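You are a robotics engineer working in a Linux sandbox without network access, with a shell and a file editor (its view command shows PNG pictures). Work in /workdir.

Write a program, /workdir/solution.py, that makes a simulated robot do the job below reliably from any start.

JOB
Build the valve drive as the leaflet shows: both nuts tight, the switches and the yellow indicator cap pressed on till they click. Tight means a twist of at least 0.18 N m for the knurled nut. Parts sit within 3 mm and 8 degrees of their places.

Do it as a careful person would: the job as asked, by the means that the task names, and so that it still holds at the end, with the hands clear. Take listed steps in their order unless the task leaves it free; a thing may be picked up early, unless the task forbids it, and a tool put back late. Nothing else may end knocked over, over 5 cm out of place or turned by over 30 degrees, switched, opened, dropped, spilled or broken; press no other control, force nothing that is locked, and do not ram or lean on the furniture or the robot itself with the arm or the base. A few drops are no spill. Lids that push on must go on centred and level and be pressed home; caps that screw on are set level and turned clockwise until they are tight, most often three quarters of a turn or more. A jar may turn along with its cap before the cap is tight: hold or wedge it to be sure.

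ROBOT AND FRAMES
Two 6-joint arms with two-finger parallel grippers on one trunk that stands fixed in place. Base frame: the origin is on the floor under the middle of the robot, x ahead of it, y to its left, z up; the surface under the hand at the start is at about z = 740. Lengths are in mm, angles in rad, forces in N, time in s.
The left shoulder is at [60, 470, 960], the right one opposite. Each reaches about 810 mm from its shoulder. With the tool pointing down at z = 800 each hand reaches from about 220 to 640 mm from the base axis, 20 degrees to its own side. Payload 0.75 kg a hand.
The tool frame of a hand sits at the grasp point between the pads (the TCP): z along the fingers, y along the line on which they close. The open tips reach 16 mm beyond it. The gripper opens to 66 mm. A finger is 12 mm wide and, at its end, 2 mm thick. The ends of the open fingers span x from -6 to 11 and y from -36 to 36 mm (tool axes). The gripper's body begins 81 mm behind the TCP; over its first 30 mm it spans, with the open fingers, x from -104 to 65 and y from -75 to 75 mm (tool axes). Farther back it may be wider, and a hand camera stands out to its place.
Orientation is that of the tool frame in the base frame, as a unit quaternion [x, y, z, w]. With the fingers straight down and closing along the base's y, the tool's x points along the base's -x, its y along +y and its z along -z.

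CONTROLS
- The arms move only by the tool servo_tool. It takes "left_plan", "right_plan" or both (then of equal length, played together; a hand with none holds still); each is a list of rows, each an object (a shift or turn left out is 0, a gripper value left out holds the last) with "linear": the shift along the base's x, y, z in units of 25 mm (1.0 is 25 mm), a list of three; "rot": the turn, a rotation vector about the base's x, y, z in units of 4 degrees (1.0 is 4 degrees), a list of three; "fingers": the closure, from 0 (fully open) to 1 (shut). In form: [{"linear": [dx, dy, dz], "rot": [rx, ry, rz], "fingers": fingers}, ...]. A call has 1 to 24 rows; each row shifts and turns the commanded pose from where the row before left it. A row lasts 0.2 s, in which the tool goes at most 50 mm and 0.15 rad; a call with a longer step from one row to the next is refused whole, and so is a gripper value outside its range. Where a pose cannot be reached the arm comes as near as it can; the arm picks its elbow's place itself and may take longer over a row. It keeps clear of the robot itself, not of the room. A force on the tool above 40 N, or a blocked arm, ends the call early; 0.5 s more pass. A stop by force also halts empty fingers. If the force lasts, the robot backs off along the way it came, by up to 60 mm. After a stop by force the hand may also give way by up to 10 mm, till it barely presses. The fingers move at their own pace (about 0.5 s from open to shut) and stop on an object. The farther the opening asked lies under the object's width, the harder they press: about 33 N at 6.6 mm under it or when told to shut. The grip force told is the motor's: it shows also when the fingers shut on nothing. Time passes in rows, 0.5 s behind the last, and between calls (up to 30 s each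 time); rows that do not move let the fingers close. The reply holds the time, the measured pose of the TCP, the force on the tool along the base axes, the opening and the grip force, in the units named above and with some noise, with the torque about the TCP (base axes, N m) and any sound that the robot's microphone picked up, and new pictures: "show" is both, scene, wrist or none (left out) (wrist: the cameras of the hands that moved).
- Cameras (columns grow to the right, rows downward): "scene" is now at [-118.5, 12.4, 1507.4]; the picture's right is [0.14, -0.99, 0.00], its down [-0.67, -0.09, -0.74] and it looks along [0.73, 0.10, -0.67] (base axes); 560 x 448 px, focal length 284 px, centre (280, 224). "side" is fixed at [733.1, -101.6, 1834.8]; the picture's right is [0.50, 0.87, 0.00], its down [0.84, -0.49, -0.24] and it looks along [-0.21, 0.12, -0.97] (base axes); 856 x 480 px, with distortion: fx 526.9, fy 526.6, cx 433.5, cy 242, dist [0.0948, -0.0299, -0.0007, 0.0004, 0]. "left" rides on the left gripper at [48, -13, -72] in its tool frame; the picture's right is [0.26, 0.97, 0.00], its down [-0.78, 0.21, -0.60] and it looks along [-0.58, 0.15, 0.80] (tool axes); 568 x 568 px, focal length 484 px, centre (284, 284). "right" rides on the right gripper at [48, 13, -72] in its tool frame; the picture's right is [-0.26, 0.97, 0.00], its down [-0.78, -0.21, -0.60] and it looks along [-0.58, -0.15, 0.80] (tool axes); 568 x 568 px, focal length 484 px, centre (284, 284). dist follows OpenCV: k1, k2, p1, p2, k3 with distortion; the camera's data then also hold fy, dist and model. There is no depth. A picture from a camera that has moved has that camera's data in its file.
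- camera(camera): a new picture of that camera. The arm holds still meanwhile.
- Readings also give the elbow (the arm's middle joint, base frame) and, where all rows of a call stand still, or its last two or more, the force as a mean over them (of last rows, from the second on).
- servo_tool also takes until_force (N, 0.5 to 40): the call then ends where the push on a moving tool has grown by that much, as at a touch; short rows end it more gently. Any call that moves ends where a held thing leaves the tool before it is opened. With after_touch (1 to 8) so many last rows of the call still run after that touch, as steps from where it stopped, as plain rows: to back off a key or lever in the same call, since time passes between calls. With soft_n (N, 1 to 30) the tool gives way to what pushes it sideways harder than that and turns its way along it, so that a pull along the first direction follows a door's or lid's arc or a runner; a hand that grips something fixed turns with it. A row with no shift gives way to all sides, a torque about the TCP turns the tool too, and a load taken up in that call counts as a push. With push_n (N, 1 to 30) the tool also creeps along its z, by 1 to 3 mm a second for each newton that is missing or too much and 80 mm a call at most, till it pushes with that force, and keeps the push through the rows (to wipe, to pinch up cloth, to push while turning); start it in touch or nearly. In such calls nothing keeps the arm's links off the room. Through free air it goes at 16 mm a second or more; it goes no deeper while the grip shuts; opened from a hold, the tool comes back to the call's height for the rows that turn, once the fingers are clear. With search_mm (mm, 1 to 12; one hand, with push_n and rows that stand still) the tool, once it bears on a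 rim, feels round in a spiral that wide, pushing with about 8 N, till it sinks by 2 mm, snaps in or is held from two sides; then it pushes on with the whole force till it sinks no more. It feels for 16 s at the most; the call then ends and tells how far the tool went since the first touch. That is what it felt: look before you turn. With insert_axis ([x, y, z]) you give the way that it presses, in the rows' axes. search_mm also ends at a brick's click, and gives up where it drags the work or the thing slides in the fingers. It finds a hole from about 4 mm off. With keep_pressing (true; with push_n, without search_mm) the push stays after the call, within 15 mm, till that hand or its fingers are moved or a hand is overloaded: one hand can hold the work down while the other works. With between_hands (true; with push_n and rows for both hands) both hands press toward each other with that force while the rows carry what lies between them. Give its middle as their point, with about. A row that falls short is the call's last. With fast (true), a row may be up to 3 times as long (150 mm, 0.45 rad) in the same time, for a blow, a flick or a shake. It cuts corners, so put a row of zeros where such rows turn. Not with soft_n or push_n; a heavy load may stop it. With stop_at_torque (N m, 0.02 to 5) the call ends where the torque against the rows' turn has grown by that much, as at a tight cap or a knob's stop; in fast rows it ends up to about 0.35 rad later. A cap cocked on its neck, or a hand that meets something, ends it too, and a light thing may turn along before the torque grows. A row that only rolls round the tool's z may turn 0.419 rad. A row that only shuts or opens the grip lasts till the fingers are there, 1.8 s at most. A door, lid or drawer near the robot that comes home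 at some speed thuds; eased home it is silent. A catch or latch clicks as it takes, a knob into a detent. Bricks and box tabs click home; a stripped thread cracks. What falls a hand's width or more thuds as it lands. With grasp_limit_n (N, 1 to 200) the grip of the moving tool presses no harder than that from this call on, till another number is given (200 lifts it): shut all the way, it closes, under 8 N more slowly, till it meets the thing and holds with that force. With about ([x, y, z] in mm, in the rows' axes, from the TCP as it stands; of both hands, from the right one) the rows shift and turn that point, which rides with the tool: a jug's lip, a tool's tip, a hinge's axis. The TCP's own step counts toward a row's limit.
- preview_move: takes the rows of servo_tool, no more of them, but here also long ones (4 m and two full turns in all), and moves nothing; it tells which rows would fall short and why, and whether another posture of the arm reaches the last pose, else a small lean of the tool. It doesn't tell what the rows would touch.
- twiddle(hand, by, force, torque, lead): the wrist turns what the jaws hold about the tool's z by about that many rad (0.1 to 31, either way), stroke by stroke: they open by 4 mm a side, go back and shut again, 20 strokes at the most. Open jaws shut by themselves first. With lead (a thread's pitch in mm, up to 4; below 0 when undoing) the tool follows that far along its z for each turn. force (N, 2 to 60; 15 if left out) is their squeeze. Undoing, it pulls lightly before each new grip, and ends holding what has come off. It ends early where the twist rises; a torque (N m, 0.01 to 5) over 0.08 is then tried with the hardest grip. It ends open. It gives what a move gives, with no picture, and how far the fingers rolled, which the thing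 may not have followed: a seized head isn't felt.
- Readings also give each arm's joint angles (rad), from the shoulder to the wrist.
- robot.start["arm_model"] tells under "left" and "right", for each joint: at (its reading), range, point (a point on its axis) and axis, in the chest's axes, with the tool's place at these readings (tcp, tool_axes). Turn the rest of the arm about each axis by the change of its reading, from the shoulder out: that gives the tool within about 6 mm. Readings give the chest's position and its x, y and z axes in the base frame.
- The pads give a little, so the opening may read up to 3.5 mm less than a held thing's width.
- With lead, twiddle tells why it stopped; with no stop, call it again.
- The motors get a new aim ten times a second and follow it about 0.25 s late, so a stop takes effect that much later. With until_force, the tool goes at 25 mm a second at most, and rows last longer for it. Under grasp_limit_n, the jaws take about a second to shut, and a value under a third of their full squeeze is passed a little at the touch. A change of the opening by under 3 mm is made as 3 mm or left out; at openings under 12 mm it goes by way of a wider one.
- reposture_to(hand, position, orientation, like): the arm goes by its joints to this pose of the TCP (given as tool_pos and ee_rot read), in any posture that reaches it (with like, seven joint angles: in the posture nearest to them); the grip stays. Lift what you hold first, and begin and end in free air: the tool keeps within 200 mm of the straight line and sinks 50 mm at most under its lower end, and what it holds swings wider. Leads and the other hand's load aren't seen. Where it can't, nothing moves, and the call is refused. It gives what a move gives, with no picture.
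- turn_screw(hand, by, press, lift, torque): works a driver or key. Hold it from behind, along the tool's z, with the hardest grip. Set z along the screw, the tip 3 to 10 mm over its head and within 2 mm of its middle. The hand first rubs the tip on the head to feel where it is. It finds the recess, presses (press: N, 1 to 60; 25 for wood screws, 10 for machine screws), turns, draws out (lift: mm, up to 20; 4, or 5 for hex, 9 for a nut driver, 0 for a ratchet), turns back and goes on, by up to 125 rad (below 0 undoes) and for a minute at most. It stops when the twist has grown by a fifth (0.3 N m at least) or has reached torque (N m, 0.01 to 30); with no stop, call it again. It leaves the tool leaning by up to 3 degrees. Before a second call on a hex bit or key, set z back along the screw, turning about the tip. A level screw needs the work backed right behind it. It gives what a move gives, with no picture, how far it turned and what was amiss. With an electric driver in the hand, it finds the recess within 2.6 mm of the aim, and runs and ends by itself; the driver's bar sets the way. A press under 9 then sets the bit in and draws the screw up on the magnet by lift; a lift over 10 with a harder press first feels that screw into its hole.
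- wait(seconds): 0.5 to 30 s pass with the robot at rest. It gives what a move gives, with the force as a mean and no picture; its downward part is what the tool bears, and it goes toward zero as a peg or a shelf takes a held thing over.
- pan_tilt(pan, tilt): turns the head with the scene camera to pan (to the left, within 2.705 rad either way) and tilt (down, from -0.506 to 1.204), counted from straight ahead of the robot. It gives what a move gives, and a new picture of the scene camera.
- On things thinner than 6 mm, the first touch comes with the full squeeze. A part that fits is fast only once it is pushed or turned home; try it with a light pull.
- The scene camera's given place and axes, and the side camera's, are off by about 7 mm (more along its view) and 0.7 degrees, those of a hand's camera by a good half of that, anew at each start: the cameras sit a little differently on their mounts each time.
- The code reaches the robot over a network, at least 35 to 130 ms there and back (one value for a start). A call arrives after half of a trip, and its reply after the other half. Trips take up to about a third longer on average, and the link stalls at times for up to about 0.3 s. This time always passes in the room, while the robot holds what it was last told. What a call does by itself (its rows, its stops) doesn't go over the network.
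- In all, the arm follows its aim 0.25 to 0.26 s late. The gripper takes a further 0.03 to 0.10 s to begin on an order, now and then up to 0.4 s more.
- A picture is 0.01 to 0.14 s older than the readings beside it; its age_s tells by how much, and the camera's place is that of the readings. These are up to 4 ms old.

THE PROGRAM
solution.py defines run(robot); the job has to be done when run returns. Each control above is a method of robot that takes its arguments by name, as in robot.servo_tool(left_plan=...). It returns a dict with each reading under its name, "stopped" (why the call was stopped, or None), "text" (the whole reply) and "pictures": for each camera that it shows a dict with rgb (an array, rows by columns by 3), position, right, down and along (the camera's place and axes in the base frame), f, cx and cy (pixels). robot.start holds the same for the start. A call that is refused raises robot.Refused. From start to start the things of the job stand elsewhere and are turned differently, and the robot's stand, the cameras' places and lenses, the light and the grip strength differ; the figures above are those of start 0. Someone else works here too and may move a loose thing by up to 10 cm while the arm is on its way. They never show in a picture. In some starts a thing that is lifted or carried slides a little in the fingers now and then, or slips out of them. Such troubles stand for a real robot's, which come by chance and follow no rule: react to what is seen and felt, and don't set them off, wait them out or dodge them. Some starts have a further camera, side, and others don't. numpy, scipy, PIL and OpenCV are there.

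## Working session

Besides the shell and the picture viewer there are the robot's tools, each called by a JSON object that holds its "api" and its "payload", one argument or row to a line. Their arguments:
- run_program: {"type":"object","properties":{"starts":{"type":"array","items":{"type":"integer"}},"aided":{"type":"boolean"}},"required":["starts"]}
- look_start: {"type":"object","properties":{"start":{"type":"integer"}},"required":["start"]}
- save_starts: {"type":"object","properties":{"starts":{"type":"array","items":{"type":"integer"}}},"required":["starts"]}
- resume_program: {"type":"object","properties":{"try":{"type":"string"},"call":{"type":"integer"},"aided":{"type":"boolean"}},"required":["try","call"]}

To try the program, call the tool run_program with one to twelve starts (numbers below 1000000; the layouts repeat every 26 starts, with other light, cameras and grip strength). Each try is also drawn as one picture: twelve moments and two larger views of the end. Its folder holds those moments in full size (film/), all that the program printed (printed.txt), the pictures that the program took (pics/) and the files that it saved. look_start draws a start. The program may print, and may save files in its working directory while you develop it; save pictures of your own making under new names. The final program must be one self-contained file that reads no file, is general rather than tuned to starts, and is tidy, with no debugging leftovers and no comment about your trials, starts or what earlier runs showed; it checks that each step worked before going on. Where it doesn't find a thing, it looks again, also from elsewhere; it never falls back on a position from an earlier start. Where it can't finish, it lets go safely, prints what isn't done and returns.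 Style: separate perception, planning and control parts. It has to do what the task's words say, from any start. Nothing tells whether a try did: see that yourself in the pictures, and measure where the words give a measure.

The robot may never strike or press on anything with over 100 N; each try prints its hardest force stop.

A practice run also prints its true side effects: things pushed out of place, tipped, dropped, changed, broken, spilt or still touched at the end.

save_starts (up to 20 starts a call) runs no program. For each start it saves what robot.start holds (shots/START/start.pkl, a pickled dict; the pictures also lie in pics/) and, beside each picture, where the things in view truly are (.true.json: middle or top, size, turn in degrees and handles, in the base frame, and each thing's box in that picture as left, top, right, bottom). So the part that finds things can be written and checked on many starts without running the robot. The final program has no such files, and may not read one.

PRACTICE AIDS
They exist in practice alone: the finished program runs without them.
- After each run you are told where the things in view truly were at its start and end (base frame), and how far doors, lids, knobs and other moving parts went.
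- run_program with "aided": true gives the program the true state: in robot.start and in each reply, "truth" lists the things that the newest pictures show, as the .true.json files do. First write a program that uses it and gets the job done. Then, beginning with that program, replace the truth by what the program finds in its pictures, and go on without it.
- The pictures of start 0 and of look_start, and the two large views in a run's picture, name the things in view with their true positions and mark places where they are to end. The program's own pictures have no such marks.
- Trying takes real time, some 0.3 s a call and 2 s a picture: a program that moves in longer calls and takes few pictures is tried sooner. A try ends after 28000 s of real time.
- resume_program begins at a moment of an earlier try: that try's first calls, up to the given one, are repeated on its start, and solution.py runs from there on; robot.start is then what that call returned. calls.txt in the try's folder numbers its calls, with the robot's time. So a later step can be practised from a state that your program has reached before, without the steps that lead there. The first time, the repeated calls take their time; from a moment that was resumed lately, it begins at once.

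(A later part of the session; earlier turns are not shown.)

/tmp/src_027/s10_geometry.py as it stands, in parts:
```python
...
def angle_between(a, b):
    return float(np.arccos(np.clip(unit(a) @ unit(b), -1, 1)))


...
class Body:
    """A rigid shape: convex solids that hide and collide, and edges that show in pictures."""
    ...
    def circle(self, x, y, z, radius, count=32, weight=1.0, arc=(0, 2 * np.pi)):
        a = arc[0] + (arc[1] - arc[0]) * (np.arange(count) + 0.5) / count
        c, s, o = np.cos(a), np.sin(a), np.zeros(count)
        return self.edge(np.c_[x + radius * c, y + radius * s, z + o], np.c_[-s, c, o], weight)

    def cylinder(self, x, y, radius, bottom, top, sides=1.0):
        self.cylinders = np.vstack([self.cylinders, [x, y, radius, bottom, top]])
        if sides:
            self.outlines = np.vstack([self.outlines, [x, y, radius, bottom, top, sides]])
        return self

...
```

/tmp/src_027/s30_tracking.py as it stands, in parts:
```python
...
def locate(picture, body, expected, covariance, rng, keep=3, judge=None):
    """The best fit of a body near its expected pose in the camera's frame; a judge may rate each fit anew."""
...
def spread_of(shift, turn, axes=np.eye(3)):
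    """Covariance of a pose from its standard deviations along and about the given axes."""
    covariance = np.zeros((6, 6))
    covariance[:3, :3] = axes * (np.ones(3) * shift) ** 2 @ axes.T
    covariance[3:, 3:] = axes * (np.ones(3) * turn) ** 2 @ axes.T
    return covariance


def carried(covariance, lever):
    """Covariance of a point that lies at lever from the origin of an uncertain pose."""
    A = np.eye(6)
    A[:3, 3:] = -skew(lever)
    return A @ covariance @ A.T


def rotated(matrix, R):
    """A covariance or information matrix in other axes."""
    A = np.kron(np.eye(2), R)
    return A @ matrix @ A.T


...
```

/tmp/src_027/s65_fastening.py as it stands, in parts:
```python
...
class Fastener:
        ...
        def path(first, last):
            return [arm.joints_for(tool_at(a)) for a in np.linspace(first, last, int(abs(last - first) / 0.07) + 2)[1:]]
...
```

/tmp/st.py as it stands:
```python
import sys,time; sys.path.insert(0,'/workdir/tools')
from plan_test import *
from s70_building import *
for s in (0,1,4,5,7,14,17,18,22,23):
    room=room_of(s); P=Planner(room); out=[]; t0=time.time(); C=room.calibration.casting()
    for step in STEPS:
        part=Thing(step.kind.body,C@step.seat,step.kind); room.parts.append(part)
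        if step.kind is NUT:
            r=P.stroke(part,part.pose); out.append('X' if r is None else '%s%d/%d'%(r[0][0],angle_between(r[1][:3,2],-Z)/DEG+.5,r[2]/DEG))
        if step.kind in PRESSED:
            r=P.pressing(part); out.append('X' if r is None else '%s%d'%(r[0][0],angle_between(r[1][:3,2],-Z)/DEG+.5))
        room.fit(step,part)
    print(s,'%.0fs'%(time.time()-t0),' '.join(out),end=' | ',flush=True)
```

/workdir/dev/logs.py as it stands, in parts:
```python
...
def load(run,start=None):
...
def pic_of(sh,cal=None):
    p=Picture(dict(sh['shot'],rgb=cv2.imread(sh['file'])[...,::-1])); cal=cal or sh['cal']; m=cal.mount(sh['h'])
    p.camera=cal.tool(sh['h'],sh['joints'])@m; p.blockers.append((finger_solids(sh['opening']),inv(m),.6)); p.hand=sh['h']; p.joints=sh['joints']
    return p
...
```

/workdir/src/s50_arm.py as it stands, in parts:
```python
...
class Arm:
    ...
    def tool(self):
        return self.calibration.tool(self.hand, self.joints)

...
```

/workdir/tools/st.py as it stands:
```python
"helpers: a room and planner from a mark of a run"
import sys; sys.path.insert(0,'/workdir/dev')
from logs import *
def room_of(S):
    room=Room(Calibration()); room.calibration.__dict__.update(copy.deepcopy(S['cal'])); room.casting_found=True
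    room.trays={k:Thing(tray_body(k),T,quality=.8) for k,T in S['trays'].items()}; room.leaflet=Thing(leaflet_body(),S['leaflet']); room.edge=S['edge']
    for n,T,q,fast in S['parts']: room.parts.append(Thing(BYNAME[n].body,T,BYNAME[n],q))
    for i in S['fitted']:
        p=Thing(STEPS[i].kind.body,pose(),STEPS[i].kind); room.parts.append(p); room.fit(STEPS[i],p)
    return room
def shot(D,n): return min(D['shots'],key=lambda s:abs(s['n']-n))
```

View /tmp/m.png

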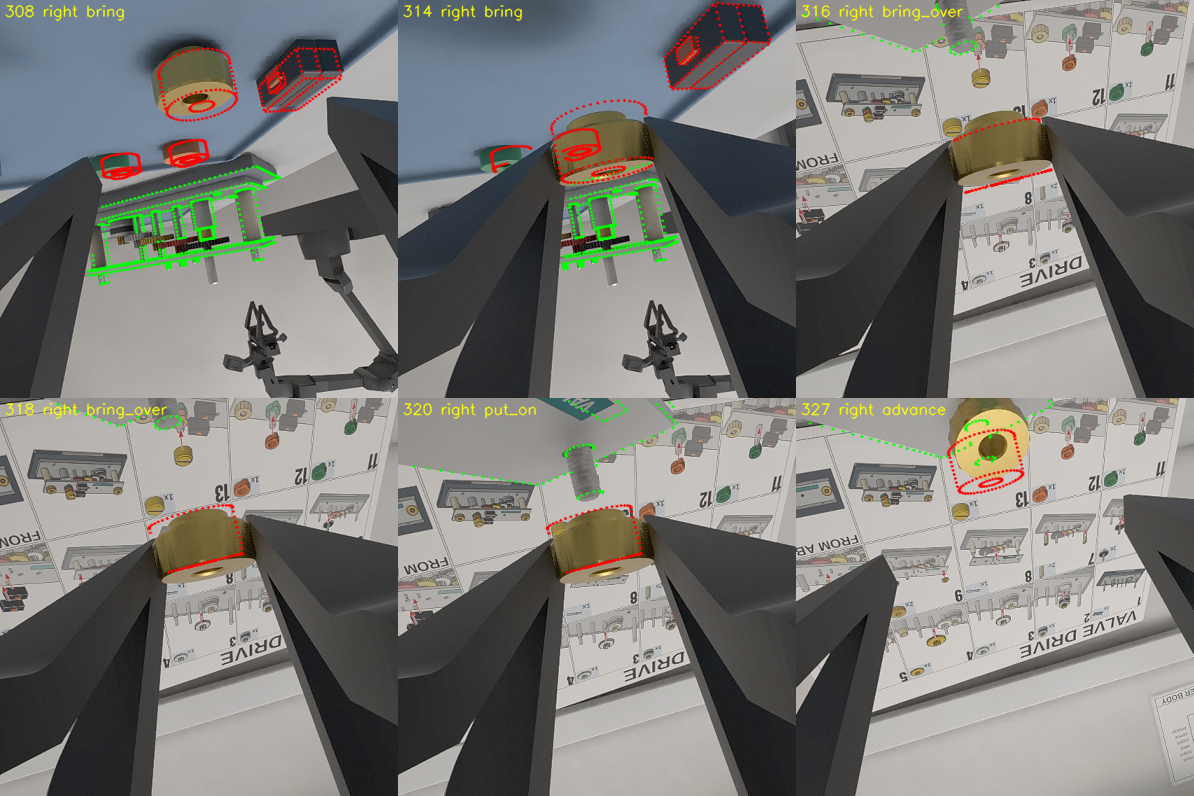

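```bash
cd /workdir && sed -n 83,212p src/s20_models.py; cat > /tmp/a.py <<'E'
import sys; sys.path.insert(0,'/workdir/tools')
from st import *
import cv2
D=load(27,93)
out=[]
for n,box in ((308,(190,40,370,200)),(314,(200,130,400,290)),(320,(190,130,390,290))):
    p=pic_of(D,shot(D,n)) if False else None
    sh=shot(D,n); print(sh.keys()); break
E
python3 /tmp/a.py; cat dev/logs.py; cat tools/shots.py
```

```text
    body.box((-111.1, 111.1), (-33.7, 33.7), (13.3, 22.5))
    body.rectangle((-111.1, 111.1), (-33.7, 33.7), 22.5, (44, 14), 0.7)
    for x, y in itertools.product((-76, 76), (-26, 26)):
        body.circle(x, y, DECK + 0.65, 3.5, 16, 1.5)
    body.cylinder(MOTOR_X, 0, 16, 22.5, RING_TOP, 0)
    body.circle(MOTOR_X, 0, 28.7, 15.6, 40, 0.7).circle(MOTOR_X, 0, DECK, 16, 40, 0.5)
    for x, shoulder in zip(PIN_X, SHOULDERS):
        body.cylinder(x, 0, 4, 22.5, shoulder - 0.2).cylinder(x, 0, 2.5, shoulder - 0.2, PIN_TOP - 2)
        body.circle(x, 0, shoulder - 0.2, 4, 12).circle(x, 0, DECK, 4, 12)
        body.circle(x, 0, PIN_TOP - 2, 2.5, 10, 0.5)
    body.cylinder(BUSH_X, 0, 10.5, 22.5, 53.5).cylinder(BUSH_X, 0, 7.4, 53.5, BUSH_TOP)
    body.circle(BUSH_X, 0, BUSH_TOP, 7.4, 24).circle(BUSH_X, 0, BUSH_TOP, 4.9, 24)
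    body.circle(BUSH_X, 0, 53.5, 7.4, 24).circle(BUSH_X, 0, 53.5, 10.5, 24, 0.5)
    body.circle(BUSH_X, 0, DECK, 10.5, 24)
    for x in POST_X:
        body.cylinder(x, 0, 3.8, 22.5, POST_TOP - 1)
        body.circle(x, 0, DECK, 3.8, 12).circle(x, 0, POST_TOP - 1.2, 3.8, 12, 0.5)
    return body


def tray_body(side):
    """The rim and the rests of a tray; its floor is left out."""
    body = Body()
    for s in (-1, 1):
        body.box((s * 101, s * 105), (-119, 119), (0, TRAY_RIM)).box((-105, 105), (s * 115, s * 119), (0, TRAY_RIM))
        if side == "right":
            xs, ys = (37, 89), (s * 67, s * 75)
            body.box(xs, ys, (0, RIB_TOP)).rectangle(xs, ys, RIB_TOP, (12, 2))
    if side == "left":
        body.cylinder(67, -79, 8.4, 0, TUBE_TOP).circle(67, -79, TUBE_TOP, 8.4, 16).circle(67, -79, TUBE_TOP, 5.5, 16)
    body.rectangle((-105, 105), (-119, 119), TRAY_RIM, (36, 40))
    return body.rectangle((-101, 101), (-115, 115), TRAY_RIM, (24, 26), 0.4)


@functools.lru_cache(None)
def tray_relief(side):
    """The tray's heights on a millimetre grid that reaches 125 mm from its middle."""
    cells = np.stack(np.meshgrid(np.arange(-125, 126), np.arange(-125, 126), [0], indexing="ij"), -1)[:, :, 0]
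    relief = TRAY_FLOOR * (np.abs(cells[..., :2]) <= [105, 119]).all(-1)
    for top in (TRAY_RIM, RIB_TOP, TUBE_TOP):
        relief[tray_body(side).distance(cells + (top - 1) * Z) <= 0] = top
    return relief


def leaflet_body():
    """The sheet on its stand: x points away from the reader, the origin is under its lower edge."""
    def at(y, up):
        return up * np.sin(30 * DEG), y, up * np.cos(30 * DEG)
    body = Body().hull([at(y, up) for y in (-210, 210) for up in (0, 297)] + [(160, -210, 0), (160, 210, 0)])
    for y in (-210, 210):
        body.line(at(y, 0), at(y, 297), 30)
    return body.line(at(-210, 0), at(210, 0), 40).line(at(-210, 297), at(210, 297), 40)


def toothed(body, count, z):
    """Add the upper edges of a ring of module 1 teeth."""
    radius = count / 2
    for k in range(count):
        def at(out, aside):
            return rot_z(2 * np.pi * k / count) @ [radius + out, aside, z]
        body.line(at(1.05, -0.35), at(1.05, 0.35), 1, 0.7)
        for s in (-1, 1):
            body.line(at(-0.6, s * (radius - 0.6) / radius), at(0.8, s * 0.5), 1)
    return body


def motor_body():
    body = Body().cylinder(0, 0, 14, 0, 19, 0.5).cylinder(0, 0, 6, 19, 29, 0).circle(0, 0, 29.2, 1.4, 10)
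    for z in (8.8, 15.2, 18.7):
        body.circle(0, 0, z, 13.95, 40)
    body.underside = Body().circle(0, 0, 0, 13.95, 40, 1.5)
    return toothed(body.circle(0, 0, 19, 13.4, 40, 0.4), 12, 29)


def gear_body(teeth):
    body = Body().cylinder(0, 0, teeth / 2 - 0.5, 0, 5.8, 0).cylinder(0, 0, 6, 5.8, 15, 0)
    body.underside = toothed(Body().circle(0, 0, 0, 2.55, 20, 2), teeth, 0)
    return toothed(body.circle(0, 0, 15, 2.55, 20, 2), teeth, 5.8)


def wheel_body():
    body = Body().cylinder(0, 0, 4.5, 0, 24, 0.5).cylinder(0, 0, 23.5, 24, 29.8, 0)
    body.cylinder(0, 0, 5.05, 29.8, 67.8, 2).circle(0, 0, 69, 3.85, 20).circle(0, 0, 29.8, 5.05, 20)
    body.underside = toothed(Body().circle(0, 0, 24, 4.5, 20), 48, 24)
    return toothed(body.circle(0, 0, 0, 4.5, 12, 0.5), 48, 29.8)


def sleeve_body():
    body = Body().cylinder(0, 0, 9.1, 0, 52, 2).circle(0, 0, 0, 9.1).circle(0, 0, 52, 9.1)
    return body.circle(0, 0, 52, 5.5, 20, 0.5).circle(0, 0, 51.9, 4.1, 20, 0.7).circle(0, 0, 0, 4.5, 20, 0.7)


def plate_body():
    xs, ys = (-110, 110), (-26.05, 26.05)
    body = Body().box(xs, ys, (0, PLATE)).rectangle(xs, ys, PLATE, (60, 16)).rectangle(xs, ys, 0, (60, 16), 0.5)
    for x, radius in zip(POST_X + PIN_X + (BUSH_X,), (4.3, 4.3, 2.95, 2.95, 2.95, 5.5)):
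        body.circle(x, 0, PLATE, radius, 20, 1.5)
    for x, y in itertools.product((SWITCH_X - 9, SWITCH_X + 9), (-SWITCH_Y, SWITCH_Y)):
        body.cylinder(x, y, 1.4, PLATE, 12, 0.7).circle(x, y, PLATE, 1.4, 8, 0.5)
    return body.rectangle(LABEL_X, LABEL_Y, PLATE + 0.1, (24, 5))


def nut_body():
    body = Body().cylinder(0, 0, 12.6, 0, 14, 0.5).circle(0, 0, 14, 12.35, 48).circle(0, 0, 0, 4.3, 24)
    return body.circle(0, 0, 14, 4.3, 24).circle(0, 0, 0.2, 12.7, 48, 0.4)


def switch_body():
    xs, ys, button = (-13.75, 13.75), (-5.7, 5.7), ((-3.9, 3.9), (-2.45, 2.45))
    body = Body().box(xs, ys, (0, 16.7)).box(*button, (16.7, 18.8))
    for z, weight in ((0, 1), (9, 0.5), (16.7, 1)):
        body.rectangle(xs, ys, z, (14, 6), weight)
    for x, y in itertools.product(xs, ys):
        body.line((x, y, 0), (x, y, 16.7), 9)
    return body.rectangle(*button, 16.7, (6, 4)).rectangle(*button, 18.8, (6, 4))


def cam_body():
    """The nose points along -y."""
    body = Body().cylinder(0, 0, 11.5, 0, 9).cylinder(0, -10.7, 5, 0, 9)
    for z, weight in ((9, 1), (0, 0.7)):
        body.circle(0, 0, z, 11.5, 40, weight, (-65 * DEG, 245 * DEG))
        body.circle(0, -10.7, z, 5, 14, weight, (175 * DEG, 365 * DEG))
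    return body.circle(0, 0, 9, 6.3, 20, 0.4).circle(0, 0, 8.9, 5.15, 24).circle(0, 0, 0, 5.15, 24)


def cap_body():
    body = Body().cylinder(0, 0, 13, 0, 12.5).cylinder(0, 0, 11, 12.5, 15, 0).circle(0, 0, 0, 13, 40)
    body.circle(0, 0, 12.5, 13, 40, 0.7).circle(0, 0, 15, 11, 40, 0.5).circle(0, 0, 0, 5.3, 24)
    return body.rectangle((-10, 10), (-1.35, 1.35), 15.1, (14, 3))
dict_keys(['h', 'tag', 'stack', 'n', 'shot', 'joints', 'opening', 'truth', 'cal', 'held', 'in_hand', 'parts', 'fitted', 'trays', 'leaflet', 'file', 'start', 'D'])
import sys,glob,json; sys.path.insert(0,'/workdir/dev')
from rig import *
from viz import *
BYNAME={k.name:k for k in KINDS}
NAMES={'drive motor':MOTOR,'small gear':GEARS[0],'medium gear':GEARS[1],'large gear':GEARS[2],'output wheel':WHEEL,'top plate':TOP_PLATE,'spacer sleeve':SLEEVE,'knurled nut':NUT,'limit switch':SWITCH,'indicator cap':CAP,'switch cam':CAMS[0]}
def load(run,start=None):
    d=glob.glob('/workdir/runs/%03d_start%s'%(run,'*' if start is None else start))
    if start is None: return [load(run,int(x.split('start')[1])) for x in sorted(d) if os.path.exists(x+'/log.pkl')]
    d=d[0]; D=pickle.load(open(d+'/log.pkl','rb')); D['dir']=d; D['start']=start
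    for h in HANDS:
        fs=sorted((f for f in glob.glob(d+'/pics/*_%s.png'%h) if not os.path.basename(f).startswith('000')),key=lambda f:int(os.path.basename(f).split('_')[0]))
        L=[sh for sh in D['shots'] if sh['h']==h]
        for sh,f in zip(L[::-1],fs[::-1]): sh['file']=f; sh['start']=start; sh['D']=D
    return D
def pic_of(sh,cal=None):
    p=Picture(dict(sh['shot'],rgb=cv2.imread(sh['file'])[...,::-1])); cal=cal or sh['cal']; m=cal.mount(sh['h'])
    p.camera=cal.tool(sh['h'],sh['joints'])@m; p.blockers.append((finger_solids(sh['opening']),inv(m),.6)); p.hand=sh['h']; p.joints=sh['joints']
    return p
def reading(c,h): return pose(c['r'][h+'_tool_pos'],Rotation.from_quat(c['r'][h+'_ee_rot']).as_matrix())
"shots.py RUN START n1,n2,... [scale] [cols]: pictures at these calls with the believed things drawn"
import sys; sys.path.insert(0,'/workdir/dev')
from logs import *
def room_at(sh):
    room=Room(copy.deepcopy(sh['cal'])); room.casting_found=True
    room.trays={k:Thing(tray_body(k),T,quality=.8) for k,T in sh['trays'].items()}
    room.edge=pose([min([T[0,3] for T in sh['trays'].values()] or [400])-215,0,740])
    if sh['leaflet'] is not None: room.leaflet=Thing(leaflet_body(),sh['leaflet'])
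    for n,T in sh['parts']: room.parts.append(Thing(BYNAME[n].body,T,BYNAME[n],.8))
    for i in sh['fitted']:
        p=Thing(STEPS[i].kind.body,pose(),STEPS[i].kind); room.parts.append(p); room.fit(STEPS[i],p)
    return room
if __name__=='__main__':
    D=load(int(sys.argv[1]),int(sys.argv[2])); ns=list(map(int,sys.argv[3].split(','))); sc=float(sys.argv[4]) if len(sys.argv)>4 else .8; ims=[]
    for n in ns:
        sh=min(D['shots'],key=lambda s:abs(s['n']-n)); p=pic_of(sh); room=room_at(sh); b=inv(p.camera)
        items=[(t.body,b@t.pose,(0,0,255) if t.kind else (0,255,0)) for t in room.things() if t.kind or t.body is room.assembly] if len(sys.argv)<7 else []
        ims.append(overlay(p,items,sc,text='%d %s %s'%(sh['n'],sh['h'],sh['stack'][2] if len(sh['stack'])>2 else '')))
    sheet(ims,int(sys.argv[5]) if len(sys.argv)>5 else 3)
```

```bash
cd /workdir && cat > /tmp/a.py <<'E'
import sys; sys.path.insert(0,'/workdir/tools')
from st import *
import cv2
D=load(27,93)
out=[]
for n,box in ((308,(190,40,370,190)),(314,(200,130,380,280)),(320,(200,130,380,280))):
    sh=shot(D,n); im=cv2.imread(sh['file'])[box[1]:box[3],box[0]:box[2]][::-1,::-1]
    out.append(cv2.resize(im,None,fx=2.5,fy=2.5,interpolation=cv2.INTER_CUBIC))
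    print([t for t in sh['truth'] if 'nut' in t['name']])
cv2.imwrite('/tmp/m.png',np.hstack(out))
E
python3 /tmp/a.py
```

```text
[{'name': 'knurled nut', 'centre': [454.0, -452.0, 747.0], 'size': [26.0, 26.0, 14.0], 'yaw': 64.0, 'tilt': 0, 'foot_top_z': [740.0, 754.0]}, {'name': 'knurled nut', 'centre': [541.0, -301.0, 752.0], 'size': [26.0, 26.0, 14.0], 'yaw': -149.0, 'tilt': 0, 'foot_top_z': [745.0, 759.0]}]
[{'name': 'knurled nut', 'centre': [454.0, -452.0, 747.0], 'size': [26.0, 26.0, 14.0], 'yaw': 64.0, 'tilt': 0, 'foot_top_z': [740.0, 754.0]}, {'name': 'knurled nut', 'centre': [543.0, -302.0, 779.0], 'size': [26.0, 26.0, 14.0], 'yaw': -149.0, 'tilt': 1, 'foot_top_z': [772.0, 787.0]}]
[{'name': 'knurled nut', 'centre': [454.0, -452.0, 747.0], 'size': [26.0, 26.0, 14.0], 'yaw': 64.0, 'tilt': 0, 'foot_top_z': [740.0, 754.0]}, {'name': 'knurled nut', 'centre': [600.0, 26.0, 850.0], 'size': [26.0, 26.0, 14.0], 'yaw': 115.0, 'tilt': 11, 'foot_top_z': [840.0, 860.0]}]
```

View /tmp/m.png

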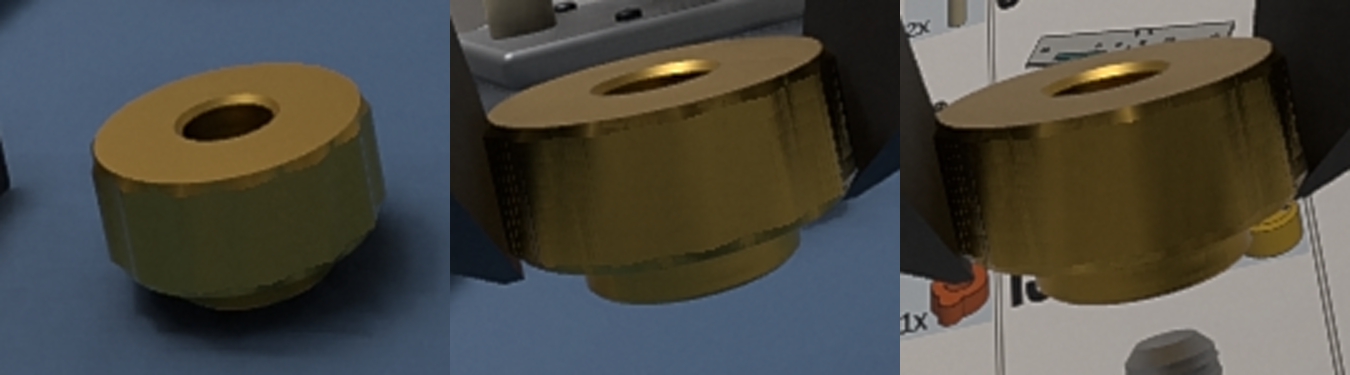

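```bash
cd /workdir && sed -n 1,55p src/s42_spotting.py; sed -n 84,285p src/s42_spotting.py
```

```text
from s40_finding import *  # LINK

# =====================================================================================
# Perception: finding the loose parts by colour and outline
# =====================================================================================

# Hue and its tolerance (degrees), and the ranges of saturation and log brightness, against the bench's grey.
COLOURS = {"brass": (74, 5, (0.42, 0.74), (-1.2, 0.8)), "yellow": (81, 5, (0.64, 1.5), (-1.2, 0.8)),
           "orange": (54, 9, (0.36, 1.3), (-1.3, 0.8)), "red": (28, 10, (0.45, 1.4), (-1.5, 0.5)),
           "green": (174, 12, (0.27, 0.9), (-1.6, 0.5)), "teal": (209, 11, (0.14, 0.9), (-1.4, 0.4)),
           "beige": (73, 22, (0.07, 0.22), (-0.6, 0.8)), "white": (0, 400, (-1, 0.07), (-0.3, 0.9)),
           "black": (0, 400, (-1, 0.1), (-3.0, -0.55)), "dark": (0, 400, (-1, 0.12), (-3.0, -0.2)),
           "shaded": (0, 400, (-1, 0.12), (-3.0, -0.4)), "steel": (0, 400, (-1, 0.2), (-3.0, 1.5)),
           "gold": (72, 5.5, (0.33, 1.1), (-2.0, 0.8)), "faint orange": (38, 26, (0.13, 1.3), (-1.7, 0.8))}
FOUND, SURE = 0.58, 0.68             # agreements from which a fit counts, and needs no second look
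MAP_PITCH = 1.5          # mm per pixel of a rectified map


def bench_grey(picture):
    colours = picture.colour[::4, ::4].reshape(-1, 3)
    colours = colours[(np.abs(colours[:, 1:]) < 0.14).all(1)]
    return np.median(colours[colours[:, 0] > np.percentile(colours[:, 0], 90) - 0.4], 0)


def likeness(colours, name):
    """How well colours, taken against the bench's grey, match a named one (0 to 1)."""
    hue, tolerance, saturations, brightnesses = COLOURS[name]

    def within(value, bounds, soft):
        return np.clip(np.minimum(value - bounds[0], bounds[1] - value) / soft + 0.5, 0, 1)
    off = wrap(np.arctan2(colours[..., 2], colours[..., 1]) / DEG - hue, 360)
    return (within(off, (-tolerance, tolerance), 4) * within(colours[..., 0], brightnesses, 0.2)
            * within(np.hypot(colours[..., 1], colours[..., 2]), saturations, 0.06)).astype(np.float32)


def colour_match(picture, kind, T):
    """How well the kind's colours show at pose T (camera frame): the worst of them, each on its best face."""
    matches = []
    for name, faces in kind.marks:
        shares = []
        for points in faces:
            seen = apply(T, points[~kind.body.hides(points, inv(T)[:3, 3], -0.4)])
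            seen = seen[picture.shows(seen)]
            if len(seen) >= max(3, len(points) / 8):
                colours = picture.sample(picture.colour, picture.project(seen)[None])[0] - picture.grey
                shares.append(float(likeness(colours, name).mean()))
        matches.append(max(shares, default=0.33 if kind is SWITCH else 0.5))
    return min(matches)


def edge_on(kind, T):
    """Whether a toothed disc at pose T (camera frame) is seen so flatly that any straight line would match it."""
    return kind in (*GEARS, WHEEL) and abs(T[:3, 2] @ unit(apply(T, kind.centre))) < 0.35


    def point(self, column_row):
        return np.r_[self.low + MAP_PITCH * np.asarray(column_row, float), self.z]

    @staticmethod
    def ring_mean(image, inner, outer):
        span = np.arange(-int(outer / MAP_PITCH) - 1, int(outer / MAP_PITCH) + 2) * MAP_PITCH
        radius = np.hypot(span, span[:, None])
        kernel = ((radius >= inner) & (radius <= outer)).astype(np.float32)
        return cv2.filter2D(image, -1, kernel / kernel.sum(), borderType=cv2.BORDER_CONSTANT)


def open_bench(picture, room):
    """Masks of the pixels that show the bench and what stands on it, without the casting and with it."""
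    coarse = np.stack(np.meshgrid(np.arange(2, picture.width, 4), np.arange(2, picture.height, 4)), -1)
    points, eye = picture.on_level(coarse.reshape(-1, 2), BENCH_Z + 1), picture.camera[:3, 3]
    free = picture.shows(points @ picture.camera[:3, :3] - eye @ picture.camera[:3, :3], 0) & (points[:, 0] < 900)
    free &= apply(inv(room.edge), points)[:, 0] > -15
    masks = []
    for body, T, margin in ((room.leaflet.body, room.leaflet.pose, 8), (room.assembly, room.calibration.casting(), 2)):
        free[free] = ~body.hides(apply(inv(T), points[free]), apply(inv(T), eye), margin)
        masks.insert(0, cv2.resize(free.reshape(coarse.shape[:2]).astype(np.float32), (picture.width, picture.height)))
    return masks


def face_centres(picture, kind, alike, count):
    """Points of the room at which the kind's round face stands out most."""
    height, radius, bore = kind.face
    flat = LevelMap(picture, BENCH_Z + 3 + height)
    slope = np.sqrt((picture.slope_u ** 2 + picture.slope_v ** 2).sum(-1))
    edges, alike = flat.of(slope / (slope + 1.5 * EDGE_CONTRAST)), flat.of(alike)
    merit = flat.ring_mean(alike, bore, radius)
    if kind.colour == "white":
        merit *= 1.5 * (flat.ring_mean(edges, radius, radius + 2) - flat.ring_mean(edges, radius + 5, radius + 8)
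                        + flat.ring_mean(edges, 2, 7) / 2)
    else:
        merit -= 0.7 * flat.ring_mean(alike, kind.radius + 2, kind.radius + 6)
    if bore > 4:
        merit -= 0.25 * flat.ring_mean(alike, 0, bore - 2)
    for _ in range(count):
        _, best, _, at = cv2.minMaxLoc(merit)
        if best < 0.3:
            break
        cv2.circle(merit, at, int(1.1 * kind.radius / MAP_PITCH), 0, -1)
        yield flat.point(at)


def weights_round(picture, image, centre, radii):
    """Angles round a point of the room, and the image's mean along each over these radii."""
    angles = np.arange(72) * 5 * DEG
    points = centre + np.asarray(radii)[:, None, None] * np.c_[np.cos(angles), np.sin(angles), 0 * angles]
    return angles, picture.sample(image, picture.project(apply(inv(picture.camera), points))).mean(0)


def plate_guesses(picture, alike):
    flat = LevelMap(picture, BENCH_Z + 18)
    label = cv2.morphologyEx((flat.of(alike) > 0.4).astype(np.uint8), cv2.MORPH_CLOSE, np.ones((5, 5)))
    for outline in cv2.findContours(label, cv2.RETR_EXTERNAL, cv2.CHAIN_APPROX_NONE)[0]:
        centre, sides, angle = cv2.minAreaRect(outline)
        if 38 < max(sides) * MAP_PITCH < 75 and 3 < min(sides) * MAP_PITCH < 12:
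            yaw = (angle + 90 * (sides[1] > sides[0])) * DEG
            yield [pose(flat.point(centre), rot_z(yaw + turn)) @ pose([-np.mean(LABEL_X), -np.mean(LABEL_Y), -PLATE])
                   for turn in (0, np.pi)]


def upright_guesses(picture, room, kind, alike):
    """For each likely place of a part of this kind, the pose in which it may be standing there."""
    for centre in face_centres(picture, kind, alike, 4):
        centre = picture.on_level(picture.project(apply(inv(picture.camera), centre)), room.floor(centre) + kind.face[0])
        yaw = 0.0
        if kind in CAMS:
            angles, weights = weights_round(picture, alike, centre, (12.5, 13.5, 14.5))
            yaw = np.angle(weights ** 2 @ np.exp(1j * angles)) + np.pi / 2
        elif kind is CAP:
            angles, weights = weights_round(picture, alike, centre, (4, 6, 8))
            yaw = np.angle((1 - weights) @ np.exp(2j * angles)) / 2
        yield [pose(centre - kind.face[0] * Z, rot_z(yaw))]


def patches(picture, kind, mask):
    """Patches of colour of the right size for the kind: the pixel, the part's point there, and its leeway."""
    if kind is SWITCH:
        signs = [("faint orange", 17.9, 16, 1.6, 2.2), ("shaded", 8.4, 450, 0.7, 3.5)]
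    else:
        signs = [(kind.colour, np.vstack(kind.marks[0][1])[:, 2].mean(), 800 if kind is SLEEVE else 3.5 * kind.face[1] ** 2,
                  1.3, 1.5 + 0.2 * kind.face[1] + 4 * (kind is SLEEVE))]
    for colour, height, usual, tolerance, leeway in signs:
        alike = cv2.blur(likeness(picture.colour - picture.grey, colour) * mask, (3, 3))
        _, _, stats, centres = cv2.connectedComponentsWithStats((alike > 0.3).astype(np.uint8))
        scales = picture.focal / np.linalg.norm(picture.on_level(centres, BENCH_Z + 15) - picture.camera[:3, 3], axis=1)
        misfits = np.abs(np.log(np.maximum(stats[:, cv2.CC_STAT_AREA], 1) / scales ** 2 / usual))
        for i in np.argsort(misfits)[:4]:
            if i and misfits[i] < tolerance:
                yield centres[i], height * Z, leeway


@functools.lru_cache(None)
def attitudes(kind):
    """The ways in which a part may lie or lean, as rotations."""
    if kind is SWITCH:
        return [rot_z(a * DEG) @ R for R in (np.eye(3), rot_x(np.pi / 2), rot_y(np.pi / 2)) for a in range(0, 360, 15)]
    tilts = [0, 28, 55, 90] + [116, 150, 180] * (not kind.reversible)
    return [rot_z(a) @ rot_y(tilt * DEG) for tilt in tilts
            for a in np.linspace(0, 2 * np.pi, 1 + int((12 + kind.height / 2) * np.sin(tilt * DEG)), endpoint=False)]


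def tumbled_guesses(picture, room, kind, mask):
    """For each patch of the kind's colour, the likeliest poses of a part that lies there in any way."""
    back = inv(picture.camera)
    for pixel, anchor, leeway in patches(picture, kind, mask):
        corners = kind.body.corners() - anchor
        way = picture.camera[:3, :3] @ unit(picture.rays(pixel))
        ray = picture.camera[:3, 3] + np.arange(70, 480, 1.5)[:, None] * way
        floor, blocked = room.floor(picture.on_level(pixel, BENCH_Z + 12)), room.clearance(ray, *room.parts) < 1
        if not (blocked.any() or ray[-1, 2] < floor):
            continue
        shifts = lattice(*[np.linspace(-leeway, leeway, 7)] * 2, [0]) @ rot(shortest_turn(Z, picture.rays(pixel))).T

        def placed(R):
            lift = -(corners @ R[2]).min()
            landed = (ray[:, 2] < floor + lift) | np.roll(blocked & (ray[:, 2] > floor + 10), -int(min(lift, 12) / 1.5))
            T = pose(ray[np.argmax(landed)] - R @ anchor, R)
            merits = edge_merits(picture, kind.body, back @ T, shifts, 2)
            T = shifted(T, picture.camera[:3, :3] @ shifts[np.argmax(merits)])
            return (0.0 if edge_on(kind, back @ T) else merits.max()), T
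        found = sorted(map(placed, attitudes(kind)), key=lambda item: -item[0])[:10]
        if kind.copies and kind is not SWITCH:
            found = [max((placed(T[:3, :3] @ rot_z(a * DEG)) for a in range(0, 360 // kind.copies, 20)),
                         key=lambda item: item[0]) for _, T in found[:4]]
        found.sort(key=lambda item: -item[0] * (0.5 + colour_match(picture, kind, back @ item[1])))
        poses = []
        for merit, T in found:
            if merit > 0.08 and len(poses) < 3 and all(angle_between(T[:3, 2], other[:3, 2]) > 25 * DEG for other in poses):
                poses.append(T)
        if poses:
            yield poses


def may_be_propped(room, part):
    rim = apply(part.pose, part.corners)
    props = [thing for thing in room.things() if thing is not part and norm(thing.pose[:3, 3] - part.pose[:3, 3]) > 10]
    return any(thing.body.distance(apply(inv(thing.pose), rim)).min() < 2 for thing in props)


def levelled(part):
    """The part's pose, turned about its middle into the nearest one in which it can lie on a level plane."""
    down = -part.pose[2, :3]
    spin = np.eye(3) if part.body.hulls else rot_z(heading(down))
    rest = min([-Z] + [spin @ -lie[2, :3] for lie in part.kind.lies], key=lambda way: angle_between(way, down))
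    return turned(part.pose, shortest_turn(part.pose[:3, :3] @ rest, -Z), part.middle)


def refit(picture, room, part, rng, shift=4.0, turn=5 * DEG):
    """Fit a loose part near where it is believed to be: lying flat, unless it fits clearly better otherwise."""
    kind, sight = part.kind, unit(part.middle - picture.camera[:3, 3])

    def near(T, height, tilt, depth=0.0):
        expected = inv(picture.camera) @ T
        spread = picture.spread([shift, shift, height], [tilt, tilt, turn if kind.copies or abs(T[2, 2]) < 0.99 else 0.01])
        spread[:3, :3] += np.outer(*[sight @ picture.camera[:3, :3] * depth] * 2)
        spread[3:, 3:] += np.outer(*[expected[:3, 2] * (0 if kind.copies else kind.yaw_period / 2.5)] * 2)
        return fit_part(picture, kind, expected, carried(spread, -expected[:3, 2] * kind.height / 2), rng, 2 + 2 * (kind is WHEEL))
    if kind is TOP_PLATE:
        return near(part.pose, 1 + shift, 0.7 * shift * DEG)
    flat, fit = levelled(part), Fit(None)
    hover = apply(flat, part.corners)[:, 2].min() - room.floor(part.middle)
    if abs(hover) < 4.5:
        fit = near(shifted(flat, -hover * sight / min(sight[2], -0.4)), 0.6, 1.0 * DEG)
    propped = norm(gap(flat, part.pose)[3:]) > 3 * DEG or may_be_propped(room, part)
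    for T, tilt, bar in ((flat, 1.0 * DEG, 0.05), (part.pose, 12 * DEG, 0.06)):
        if (propped and fit.agreement < 0.9) or (fit.agreement < 0.8 and tilt < 2 * DEG):
            other = near(T, 2.0, tilt, 6.0 * propped)
            astray = angle_between(picture.camera[:3, :3] @ other.pose[:3, 2], T[:3, 2]) > 32 * DEG
            fit = other if fit.pose is None or (other.agreement > fit.agreement + bar and not astray) else fit
    if kind.reversible and (picture.camera @ fit.pose)[2, 2] < -0.1:
        fit.pose = fit.pose @ pose(kind.height * Z, rot_y(np.pi))
    return fit


def spot_parts(picture, room, kinds, rng, thorough=False):
    """Add the parts of these kinds that the picture shows to the room; if thorough, however they may have fallen."""
    (bench, anywhere), colours = open_bench(picture, room), picture.colour - picture.grey
    for kind in kinds:
        alike, shift, turn = likeness(colours, kind.colour), 2.5, 12 * DEG
        if kind is TOP_PLATE:
            guesses, shift, turn = list(plate_guesses(picture, alike * (anywhere if thorough else bench))), 7, 3 * DEG
        else:
            guesses = [] if kind is SWITCH else list(upright_guesses(picture, room, kind, alike * bench))
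            if thorough or kind is SWITCH:
                guesses += tumbled_guesses(picture, room, kind, anywhere if thorough else bench)
        for poses in guesses:
            sightings = []
            for T in poses:
                fit = refit(picture, room, Thing(kind.body, T, kind), rng, shift, turn)
                part = Thing(kind.body, picture.camera @ fit.pose, kind)
                whole = picture.shows(apply(fit.pose, part.corners)).mean()
                askew = norm(gap(levelled(part), part.pose)[3:]) > 6 * DEG and kind is not TOP_PLATE
                plausible = whole > (0.8 if kind is SWITCH else 0.6) and room.has_room_for(part) and not edge_on(kind, fit.pose)
                if plausible and fit.agreement > FOUND + 0.05 * askew:
                    part.quality = fit.agreement * (0.5 + whole / 2) - 0.04 * askew
                    sightings.append(part)
            if sightings:
                room.note(max(sightings, key=lambda part: part.quality))
```

```bash
cd /workdir && grep -n "class Body" -A112 src/s10_geometry.py; cat tools/close.py | head -40; cat tools/regress.py | head -40
```

```text
118:class Body:
119-    """A rigid shape: convex solids that hide and collide, and edges that show in pictures."""
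120-
121-    def __init__(self):
122-        self.cylinders = np.zeros((0, 5))    # x, y, radius, bottom, top
123-        self.hulls = []                      # (corners, planes)
124-        self.outlines = np.zeros((0, 6))     # cylinders whose sides show, and their weight
125-        self.points = np.zeros((0, 3))
126-        self.tangents = np.zeros((0, 3))
127-        self.weights = np.zeros(0)
128-        self.underside = None            # a body whose edges count only when seen from below
129-
130-    def edge(self, points, tangents, weight):
131-        if weight:
132-            self.points = np.vstack([self.points, points])
133-            self.tangents = np.vstack([self.tangents, np.broadcast_to(tangents, points.shape)])
134-            self.weights = np.r_[self.weights, np.full(len(points), float(weight))]
135-        return self
136-
137-    def line(self, a, b, count, weight=1.0):
138-        a, b = np.array(a, float), np.array(b, float)
139-        along = (np.arange(count)[:, None] + 0.5) / count
140-        return self.edge(a + along * (b - a), unit(b - a), weight)
141-
142-    def circle(self, x, y, z, radius, count=32, weight=1.0, arc=(0, 2 * np.pi)):
143-        a = arc[0] + (arc[1] - arc[0]) * (np.arange(count) + 0.5) / count
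144-        c, s, o = np.cos(a), np.sin(a), np.zeros(count)
145-        return self.edge(np.c_[x + radius * c, y + radius * s, z + o], np.c_[-s, c, o], weight)
146-
147-    def cylinder(self, x, y, radius, bottom, top, sides=1.0):
148-        self.cylinders = np.vstack([self.cylinders, [x, y, radius, bottom, top]])
149-        if sides:
150-            self.outlines = np.vstack([self.outlines, [x, y, radius, bottom, top, sides]])
151-        return self
152-
153-    def hull(self, corners):
154-        corners = np.array(corners, float)
155-        planes = np.unique(ConvexHull(corners).equations.round(5), axis=0)
156-        self.hulls.append((corners, planes))
157-        return self
158-
159-    def box(self, xs, ys, zs):
160-        return self.hull(list(itertools.product(xs, ys, zs)))
161-
162-    def rectangle(self, xs, ys, z, counts, weight=1.0):
163-        for y in ys:
164-            self.line((xs[0], y, z), (xs[1], y, z), counts[0], weight)
165-        for x in xs:
166-            self.line((x, ys[0], z), (x, ys[1], z), counts[1], weight)
167-        return self
168-
169-    def add(self, other, T, weight=1.0):
170-        """Join another body at pose T, which has to keep its cylinders upright."""
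171-        def moved(rows):
172-            rows = rows.copy()
173-            rows[:, :2] = rows[:, :2] @ T[:2, :2].T + T[:2, 3]
174-            rows[:, 3:5] += T[2, 3]
175-            return rows
176-        self.cylinders = np.vstack([self.cylinders, moved(other.cylinders)])
177-        for corners, planes in other.hulls:
178-            self.hulls.append((apply(T, corners), planes @ inv(T)))
179-        if weight:
180-            self.outlines = np.vstack([self.outlines, moved(other.outlines) * [1, 1, 1, 1, 1, weight]])
181-            self.points = np.vstack([self.points, apply(T, other.points)])
182-            self.tangents = np.vstack([self.tangents, other.tangents @ T[:3, :3].T])
183-            self.weights = np.r_[self.weights, other.weights * weight]
184-        return self
185-
186-    def corners(self):
187-        """Points whose convex hull holds all solids."""
188-        a = np.arange(8) * np.pi / 4
189-        rings = [np.c_[x + 1.08 * radius * np.cos(a), y + 1.08 * radius * np.sin(a), np.full(8, z)]
190-                 for x, y, radius, bottom, top in self.cylinders for z in (bottom, top)]
191-        return np.vstack(rings + [corners for corners, _ in self.hulls])
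192-
193-    def edges(self, eye, per_side=8):
194-        """All edge samples as seen from eye, with the sides of the cylinders."""
195-        if self.underside and eye[2] < self.underside.points[:, 2].min():
196-            return Body().add(self, np.eye(4)).add(self.underside, np.eye(4)).edges(eye, per_side)
197-        x, y, radius, bottom, top, weight = self.outlines.T
198-        away = np.hypot(eye[0] - x, eye[1] - y)
199-        half = np.arccos(np.clip(radius / np.maximum(away, 1e-6), 0, 1))
200-        angle = np.arctan2(eye[1] - y, eye[0] - x)[:, None] + half[:, None] * [-1, 1]
201-        sides = np.empty((len(x), 2, per_side, 3))
202-        sides[..., 0] = (x[:, None] + radius[:, None] * np.cos(angle))[..., None]
203-        sides[..., 1] = (y[:, None] + radius[:, None] * np.sin(angle))[..., None]
204-        along = (np.arange(per_side) + 1) / (per_side + 1)
205-        sides[..., 2] = (bottom[:, None] + (top - bottom)[:, None] * along)[:, None]
206-        weight = np.repeat(weight * (away > 1.5 * radius), 2 * per_side)
207-        sides = sides.reshape(-1, 3)
208-        return (np.vstack([self.points, sides]),
209-                np.vstack([self.tangents, np.tile(Z, (len(sides), 1))]),
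210-                np.r_[self.weights, weight])
211-
212-    def hides(self, points, eye, margin=-0.15):
213-        """Which of the points lie behind the solids, grown by margin, as seen from eye."""
214-        ray = eye - points
215-        ray[np.abs(ray) < 1e-9] = 1e-9
216-        hidden = np.zeros(len(points), bool)
217-        if len(self.cylinders):
218-            x, y, radius, bottom, top = self.cylinders.T
219-            ox, oy = points[:, :1] - x, points[:, 1:2] - y
220-            a = ray[:, :1] ** 2 + ray[:, 1:2] ** 2
221-            b = (ox * ray[:, :1] + oy * ray[:, 1:2]) / a
222-            root = np.sqrt(np.maximum(b * b - (ox * ox + oy * oy - (radius + margin) ** 2) / a, 0))
223-            low = (bottom - margin - points[:, 2:]) / ray[:, 2:]
224-            high = (top + margin - points[:, 2:]) / ray[:, 2:]
225-            enter = np.maximum(np.maximum(-b - root, np.minimum(low, high)), 0)
226-            leave = np.minimum(np.minimum(-b + root, np.maximum(low, high)), 1)
227-            hidden |= (leave > enter).any(1)
228-        for _, planes in self.hulls:
229-            height = points @ planes[:, :3].T + planes[:, 3] - margin
230-            rate = ray @ planes[:, :3].T
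"close.py [src]: refit at the close looks from the logged belief, and from a belief 8 mm off"
import sys; sys.path.insert(0,'/workdir/tools')
from bench import *
def one(a):
    i,sh=a; room,p=setup(sh); rng=np.random.default_rng(i); out=[]
    tip=apply(sh['cal'].tool(sh['h'],sh['joints']),TIP+35*Z)
    if not room.parts: return out
    part=min(room.parts,key=lambda q:norm(q.middle-tip)); T=[t for t in truths(sh,room) if same(t[0],part.kind) and norm(t[1]-part.middle)<25]
    if norm(part.middle-tip)>60 or not T: return out
    c=min(T,key=lambda t:norm(t[1]-part.middle))[1]; b=inv(p.camera); first=None
    view=p.screened(p.blockers+[(t.body,b@t.pose,-.4) for t in room.things() if t is not part]); T0=part.pose
    for off in(0,8):
        part.pose=shifted(T0,off*rot_z(rng.random()*7)@X); f=refit(view,room,part,rng); P=p.camera@f.pose; m=apply(P,[0,0,part.kind.height/2])
        first=m if first is None else first
        out.append((i,part.kind.name,off,f.agreement,norm(m-c) if off==0 else norm(m-first),c,P,0))
    return out
if __name__=='__main__':
    C=cases('close')
    with multiprocessing.Pool(2) as P: rows=[r for x in P.map(one,list(enumerate(C)),4) for r in x]
    pickle.dump(rows,open('/tmp/rows_close.pkl','wb'))
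    for k in KINDS:
        a=[r for r in rows if r[1]==k.name and r[2]==0]; b=[r for r in rows if r[1]==k.name and r[2]==8]
        if a: print('%-13s n %2d q min/10/50 %s bad %s | off8: lost %d wrong %s'%(k.name,len(a),np.percentile([r[3] for r in a],[0,10,50]).round(2).tolist(),[(r[0],round(r[3],2),round(r[4])) for r in a if r[3]<FOUND or r[4]>6][:5],sum(r[3]<FOUND for r in b),[(r[0],round(r[3],2),round(r[4])) for r in b if r[3]>FOUND and r[4]>2.5][:5]))
"regress.py OUT: casting, finger, in-hand and on-seat fits on logged pictures"
import sys; sys.path.insert(0,'/workdir/tools')
from st import *
from shots import room_at
import s55_eyes as E,types
cv2.setNumThreads(1); out={}
for r,st in((25,40),(25,31),(25,43),(23,10),(23,23),(23,2)):
    D=load(r,st); L=[s for s in D['shots'] if 'file' in s]; G={h:np.median([bench_grey(pic_of(x)) for x in [x for x in L if x['h']==h][1:6]],0) for h in HANDS}; cnt=0
    for sh in L:
        what='hold' if sh['held'] and ('pick' in sh['stack'][:2] or 'bring_over' in sh['stack']) else 'seat' if sh['stack'][1] in('check_on_casting','press') else 'gauge' if sh['stack'][1]=='gauge' else 'fingers' if sh is L[0] or sh is L[1] else None
        cnt+=what=='gauge'
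        if not what or (what=='gauge' and cnt%3): continue
        room=room_at(sh); p=pic_of(sh); p.grey=G[sh['h']]; eyes=Eyes(None,{},Planner(room)); got=[]; E.log=lambda *a:got.append(a)
        if what=='fingers':
            eyes.arms={sh['h']:types.SimpleNamespace(hand=sh['h'],opening=sh['opening'])}; m=inv(room.calibration.mount(sh['h']))
            f=locate(p.screened([]),fingers_body(sh['opening']),m,carried(spread_of(3.5,.35*DEG),m[:3,3]),eyes.rng); out[r,st,sh['n'],sh['h'],'fingers']=(f.agreement,f.pose[:3,3]); continue
        tool=room.calibration.tool(sh['h'],sh['joints'])
        if not room.parts: continue
        part=min(room.parts,key=lambda q:norm(q.middle-apply(tool,TIP+(0 if what=='hold' else 25)*Z)))
        if what=='hold':
            eyes.check_hold(types.SimpleNamespace(hand=sh['h'],held=part,gripped=sh['in_hand'],in_hand=sh['in_hand'],tool=tool,opening=0),p)
            if 'bring_over' in sh['stack']: eyes.learn_casting(p)
        else: eyes.seen_on_casting(p,part,room.on_casting(part.pose))
        for a in got:
            if a[0]=='casting' and not a[1]: out[r,st,sh['n'],'','casting']=(a[3],a[5][:3])
            elif a[0]!='casting' and a[2] is not None: out[r,st,sh['n'],part.kind.name,what]=(a[1],a[2][:3])
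pickle.dump(out,open(sys.argv[1],'wb'))
```

```bash
cd /workdir && cat > /tmp/nutfit.py <<'E'
import sys; sys.path.insert(0,'/workdir/tools')
from st import *
from shots import room_at
import multiprocessing
cv2.setNumThreads(1)
C=[]
for r in (26,27):
    for D in load(r):
        for sh in D['shots']:
            if sh['held']=='nut' and 'file' in sh and sh['stack'][1] in('pick',):
                T=sh['cal'].tool(sh['h'],sh['joints'])
                if angle_between(T[:3,2],-Z)>22*DEG: C.append((pic_of(sh),sh['in_hand'],sh['cal'].mount(sh['h']),D['start'],sh['n']))
print(len(C))
def body(rb,hb,rk,ch,w=.6):
    b=Body().cylinder(0,0,rk,hb,14,.5).circle(0,0,14,rk-ch,48).circle(0,0,0,4.3,24).circle(0,0,14,4.3,24).circle(0,0,hb+.3,rk,48,w)
    return b.cylinder(0,0,rb,0,hb,.5).circle(0,0,0.1,rb,32,w) if hb else b
def score(a):
    b=body(*a); out=[]
    for p,start,mount,s,n in C:
        spread=carried(spread_of([1.5,.45,1.5],np.array([1,2,1.2])*DEG),start[:3,3]-TIP)
        f=locate(p,b,inv(mount)@start,rotated(spread,mount[:3,:3].T),np.random.default_rng(0),3); out.append((f.agreement,*gap(mount@f.pose,start)*[1,1,1,57,57,57]))
    o=np.array(out); return a,o[:,0].mean().round(3),o[:,0].min().round(2),np.median(o[:,1:],0).round(1),o[:,1:].std(0).round(1)
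if __name__=='__main__':
    A=eval(sys.argv[1])
    with multiprocessing.Pool(2) as P:
        for r in P.map(score,A): print(*r)
E
python3 /tmp/nutfit.py "[(0,0,12.65,.3)]+[(rb,hb,12.65,.3) for rb in (7.5,8.25,9) for hb in (3,4,5)]"
```

```text
28
(0, 0, 12.65, 0.3) 0.647 0.53 [-0.5 -0.   0.1  0.  -0.1  0. ] [0.8 0.1 0.9 0.3 1.4 0.3]
(7.5, 3, 12.65, 0.3) 0.678 0.55 [-0.4 -0.   0.4  0.  -0.1  0. ] [0.7 0.1 1.2 0.4 1.4 0.3]
(7.5, 4, 12.65, 0.3) 0.75 0.61 [-0.6 -0.1  0.3  0.  -0.2  0. ] [0.8 0.2 1.2 0.3 1.5 0.3]
(7.5, 5, 12.65, 0.3) 0.699 0.61 [-0.3 -0.1 -0.4  0.  -0.1  0. ] [0.8 0.1 1.2 0.3 1.5 0.3]
(8.25, 3, 12.65, 0.3) 0.671 0.55 [-0.8 -0.   0.7  0.  -0.2  0.1] [0.8 0.2 0.9 0.4 1.5 0.3]
(8.25, 4, 12.65, 0.3) 0.735 0.61 [-1.1 -0.1  0.9  0.  -0.5  0.1] [0.9 0.2 1.2 0.3 1.6 0.3]
(8.25, 5, 12.65, 0.3) 0.665 0.57 [-0.6 -0.   0.2  0.  -0.1  0. ] [0.8 0.2 1.  0.3 1.6 0.3]
(9, 3, 12.65, 0.3) 0.657 0.55 [-1.  -0.   0.9  0.  -0.3  0. ] [1.1 0.2 1.4 0.4 1.5 0.3]
(9, 4, 12.65, 0.3) 0.705 0.59 [-0.8 -0.1  0.5  0.  -0.4  0. ] [0.8 0.2 1.  0.3 1.6 0.3]
(9, 5, 12.65, 0.3) 0.646 0.56 [-0.3 -0.1 -0.4  0.  -0.   0. ] [0.8 0.2 0.9 0.3 1.5 0.3]
```

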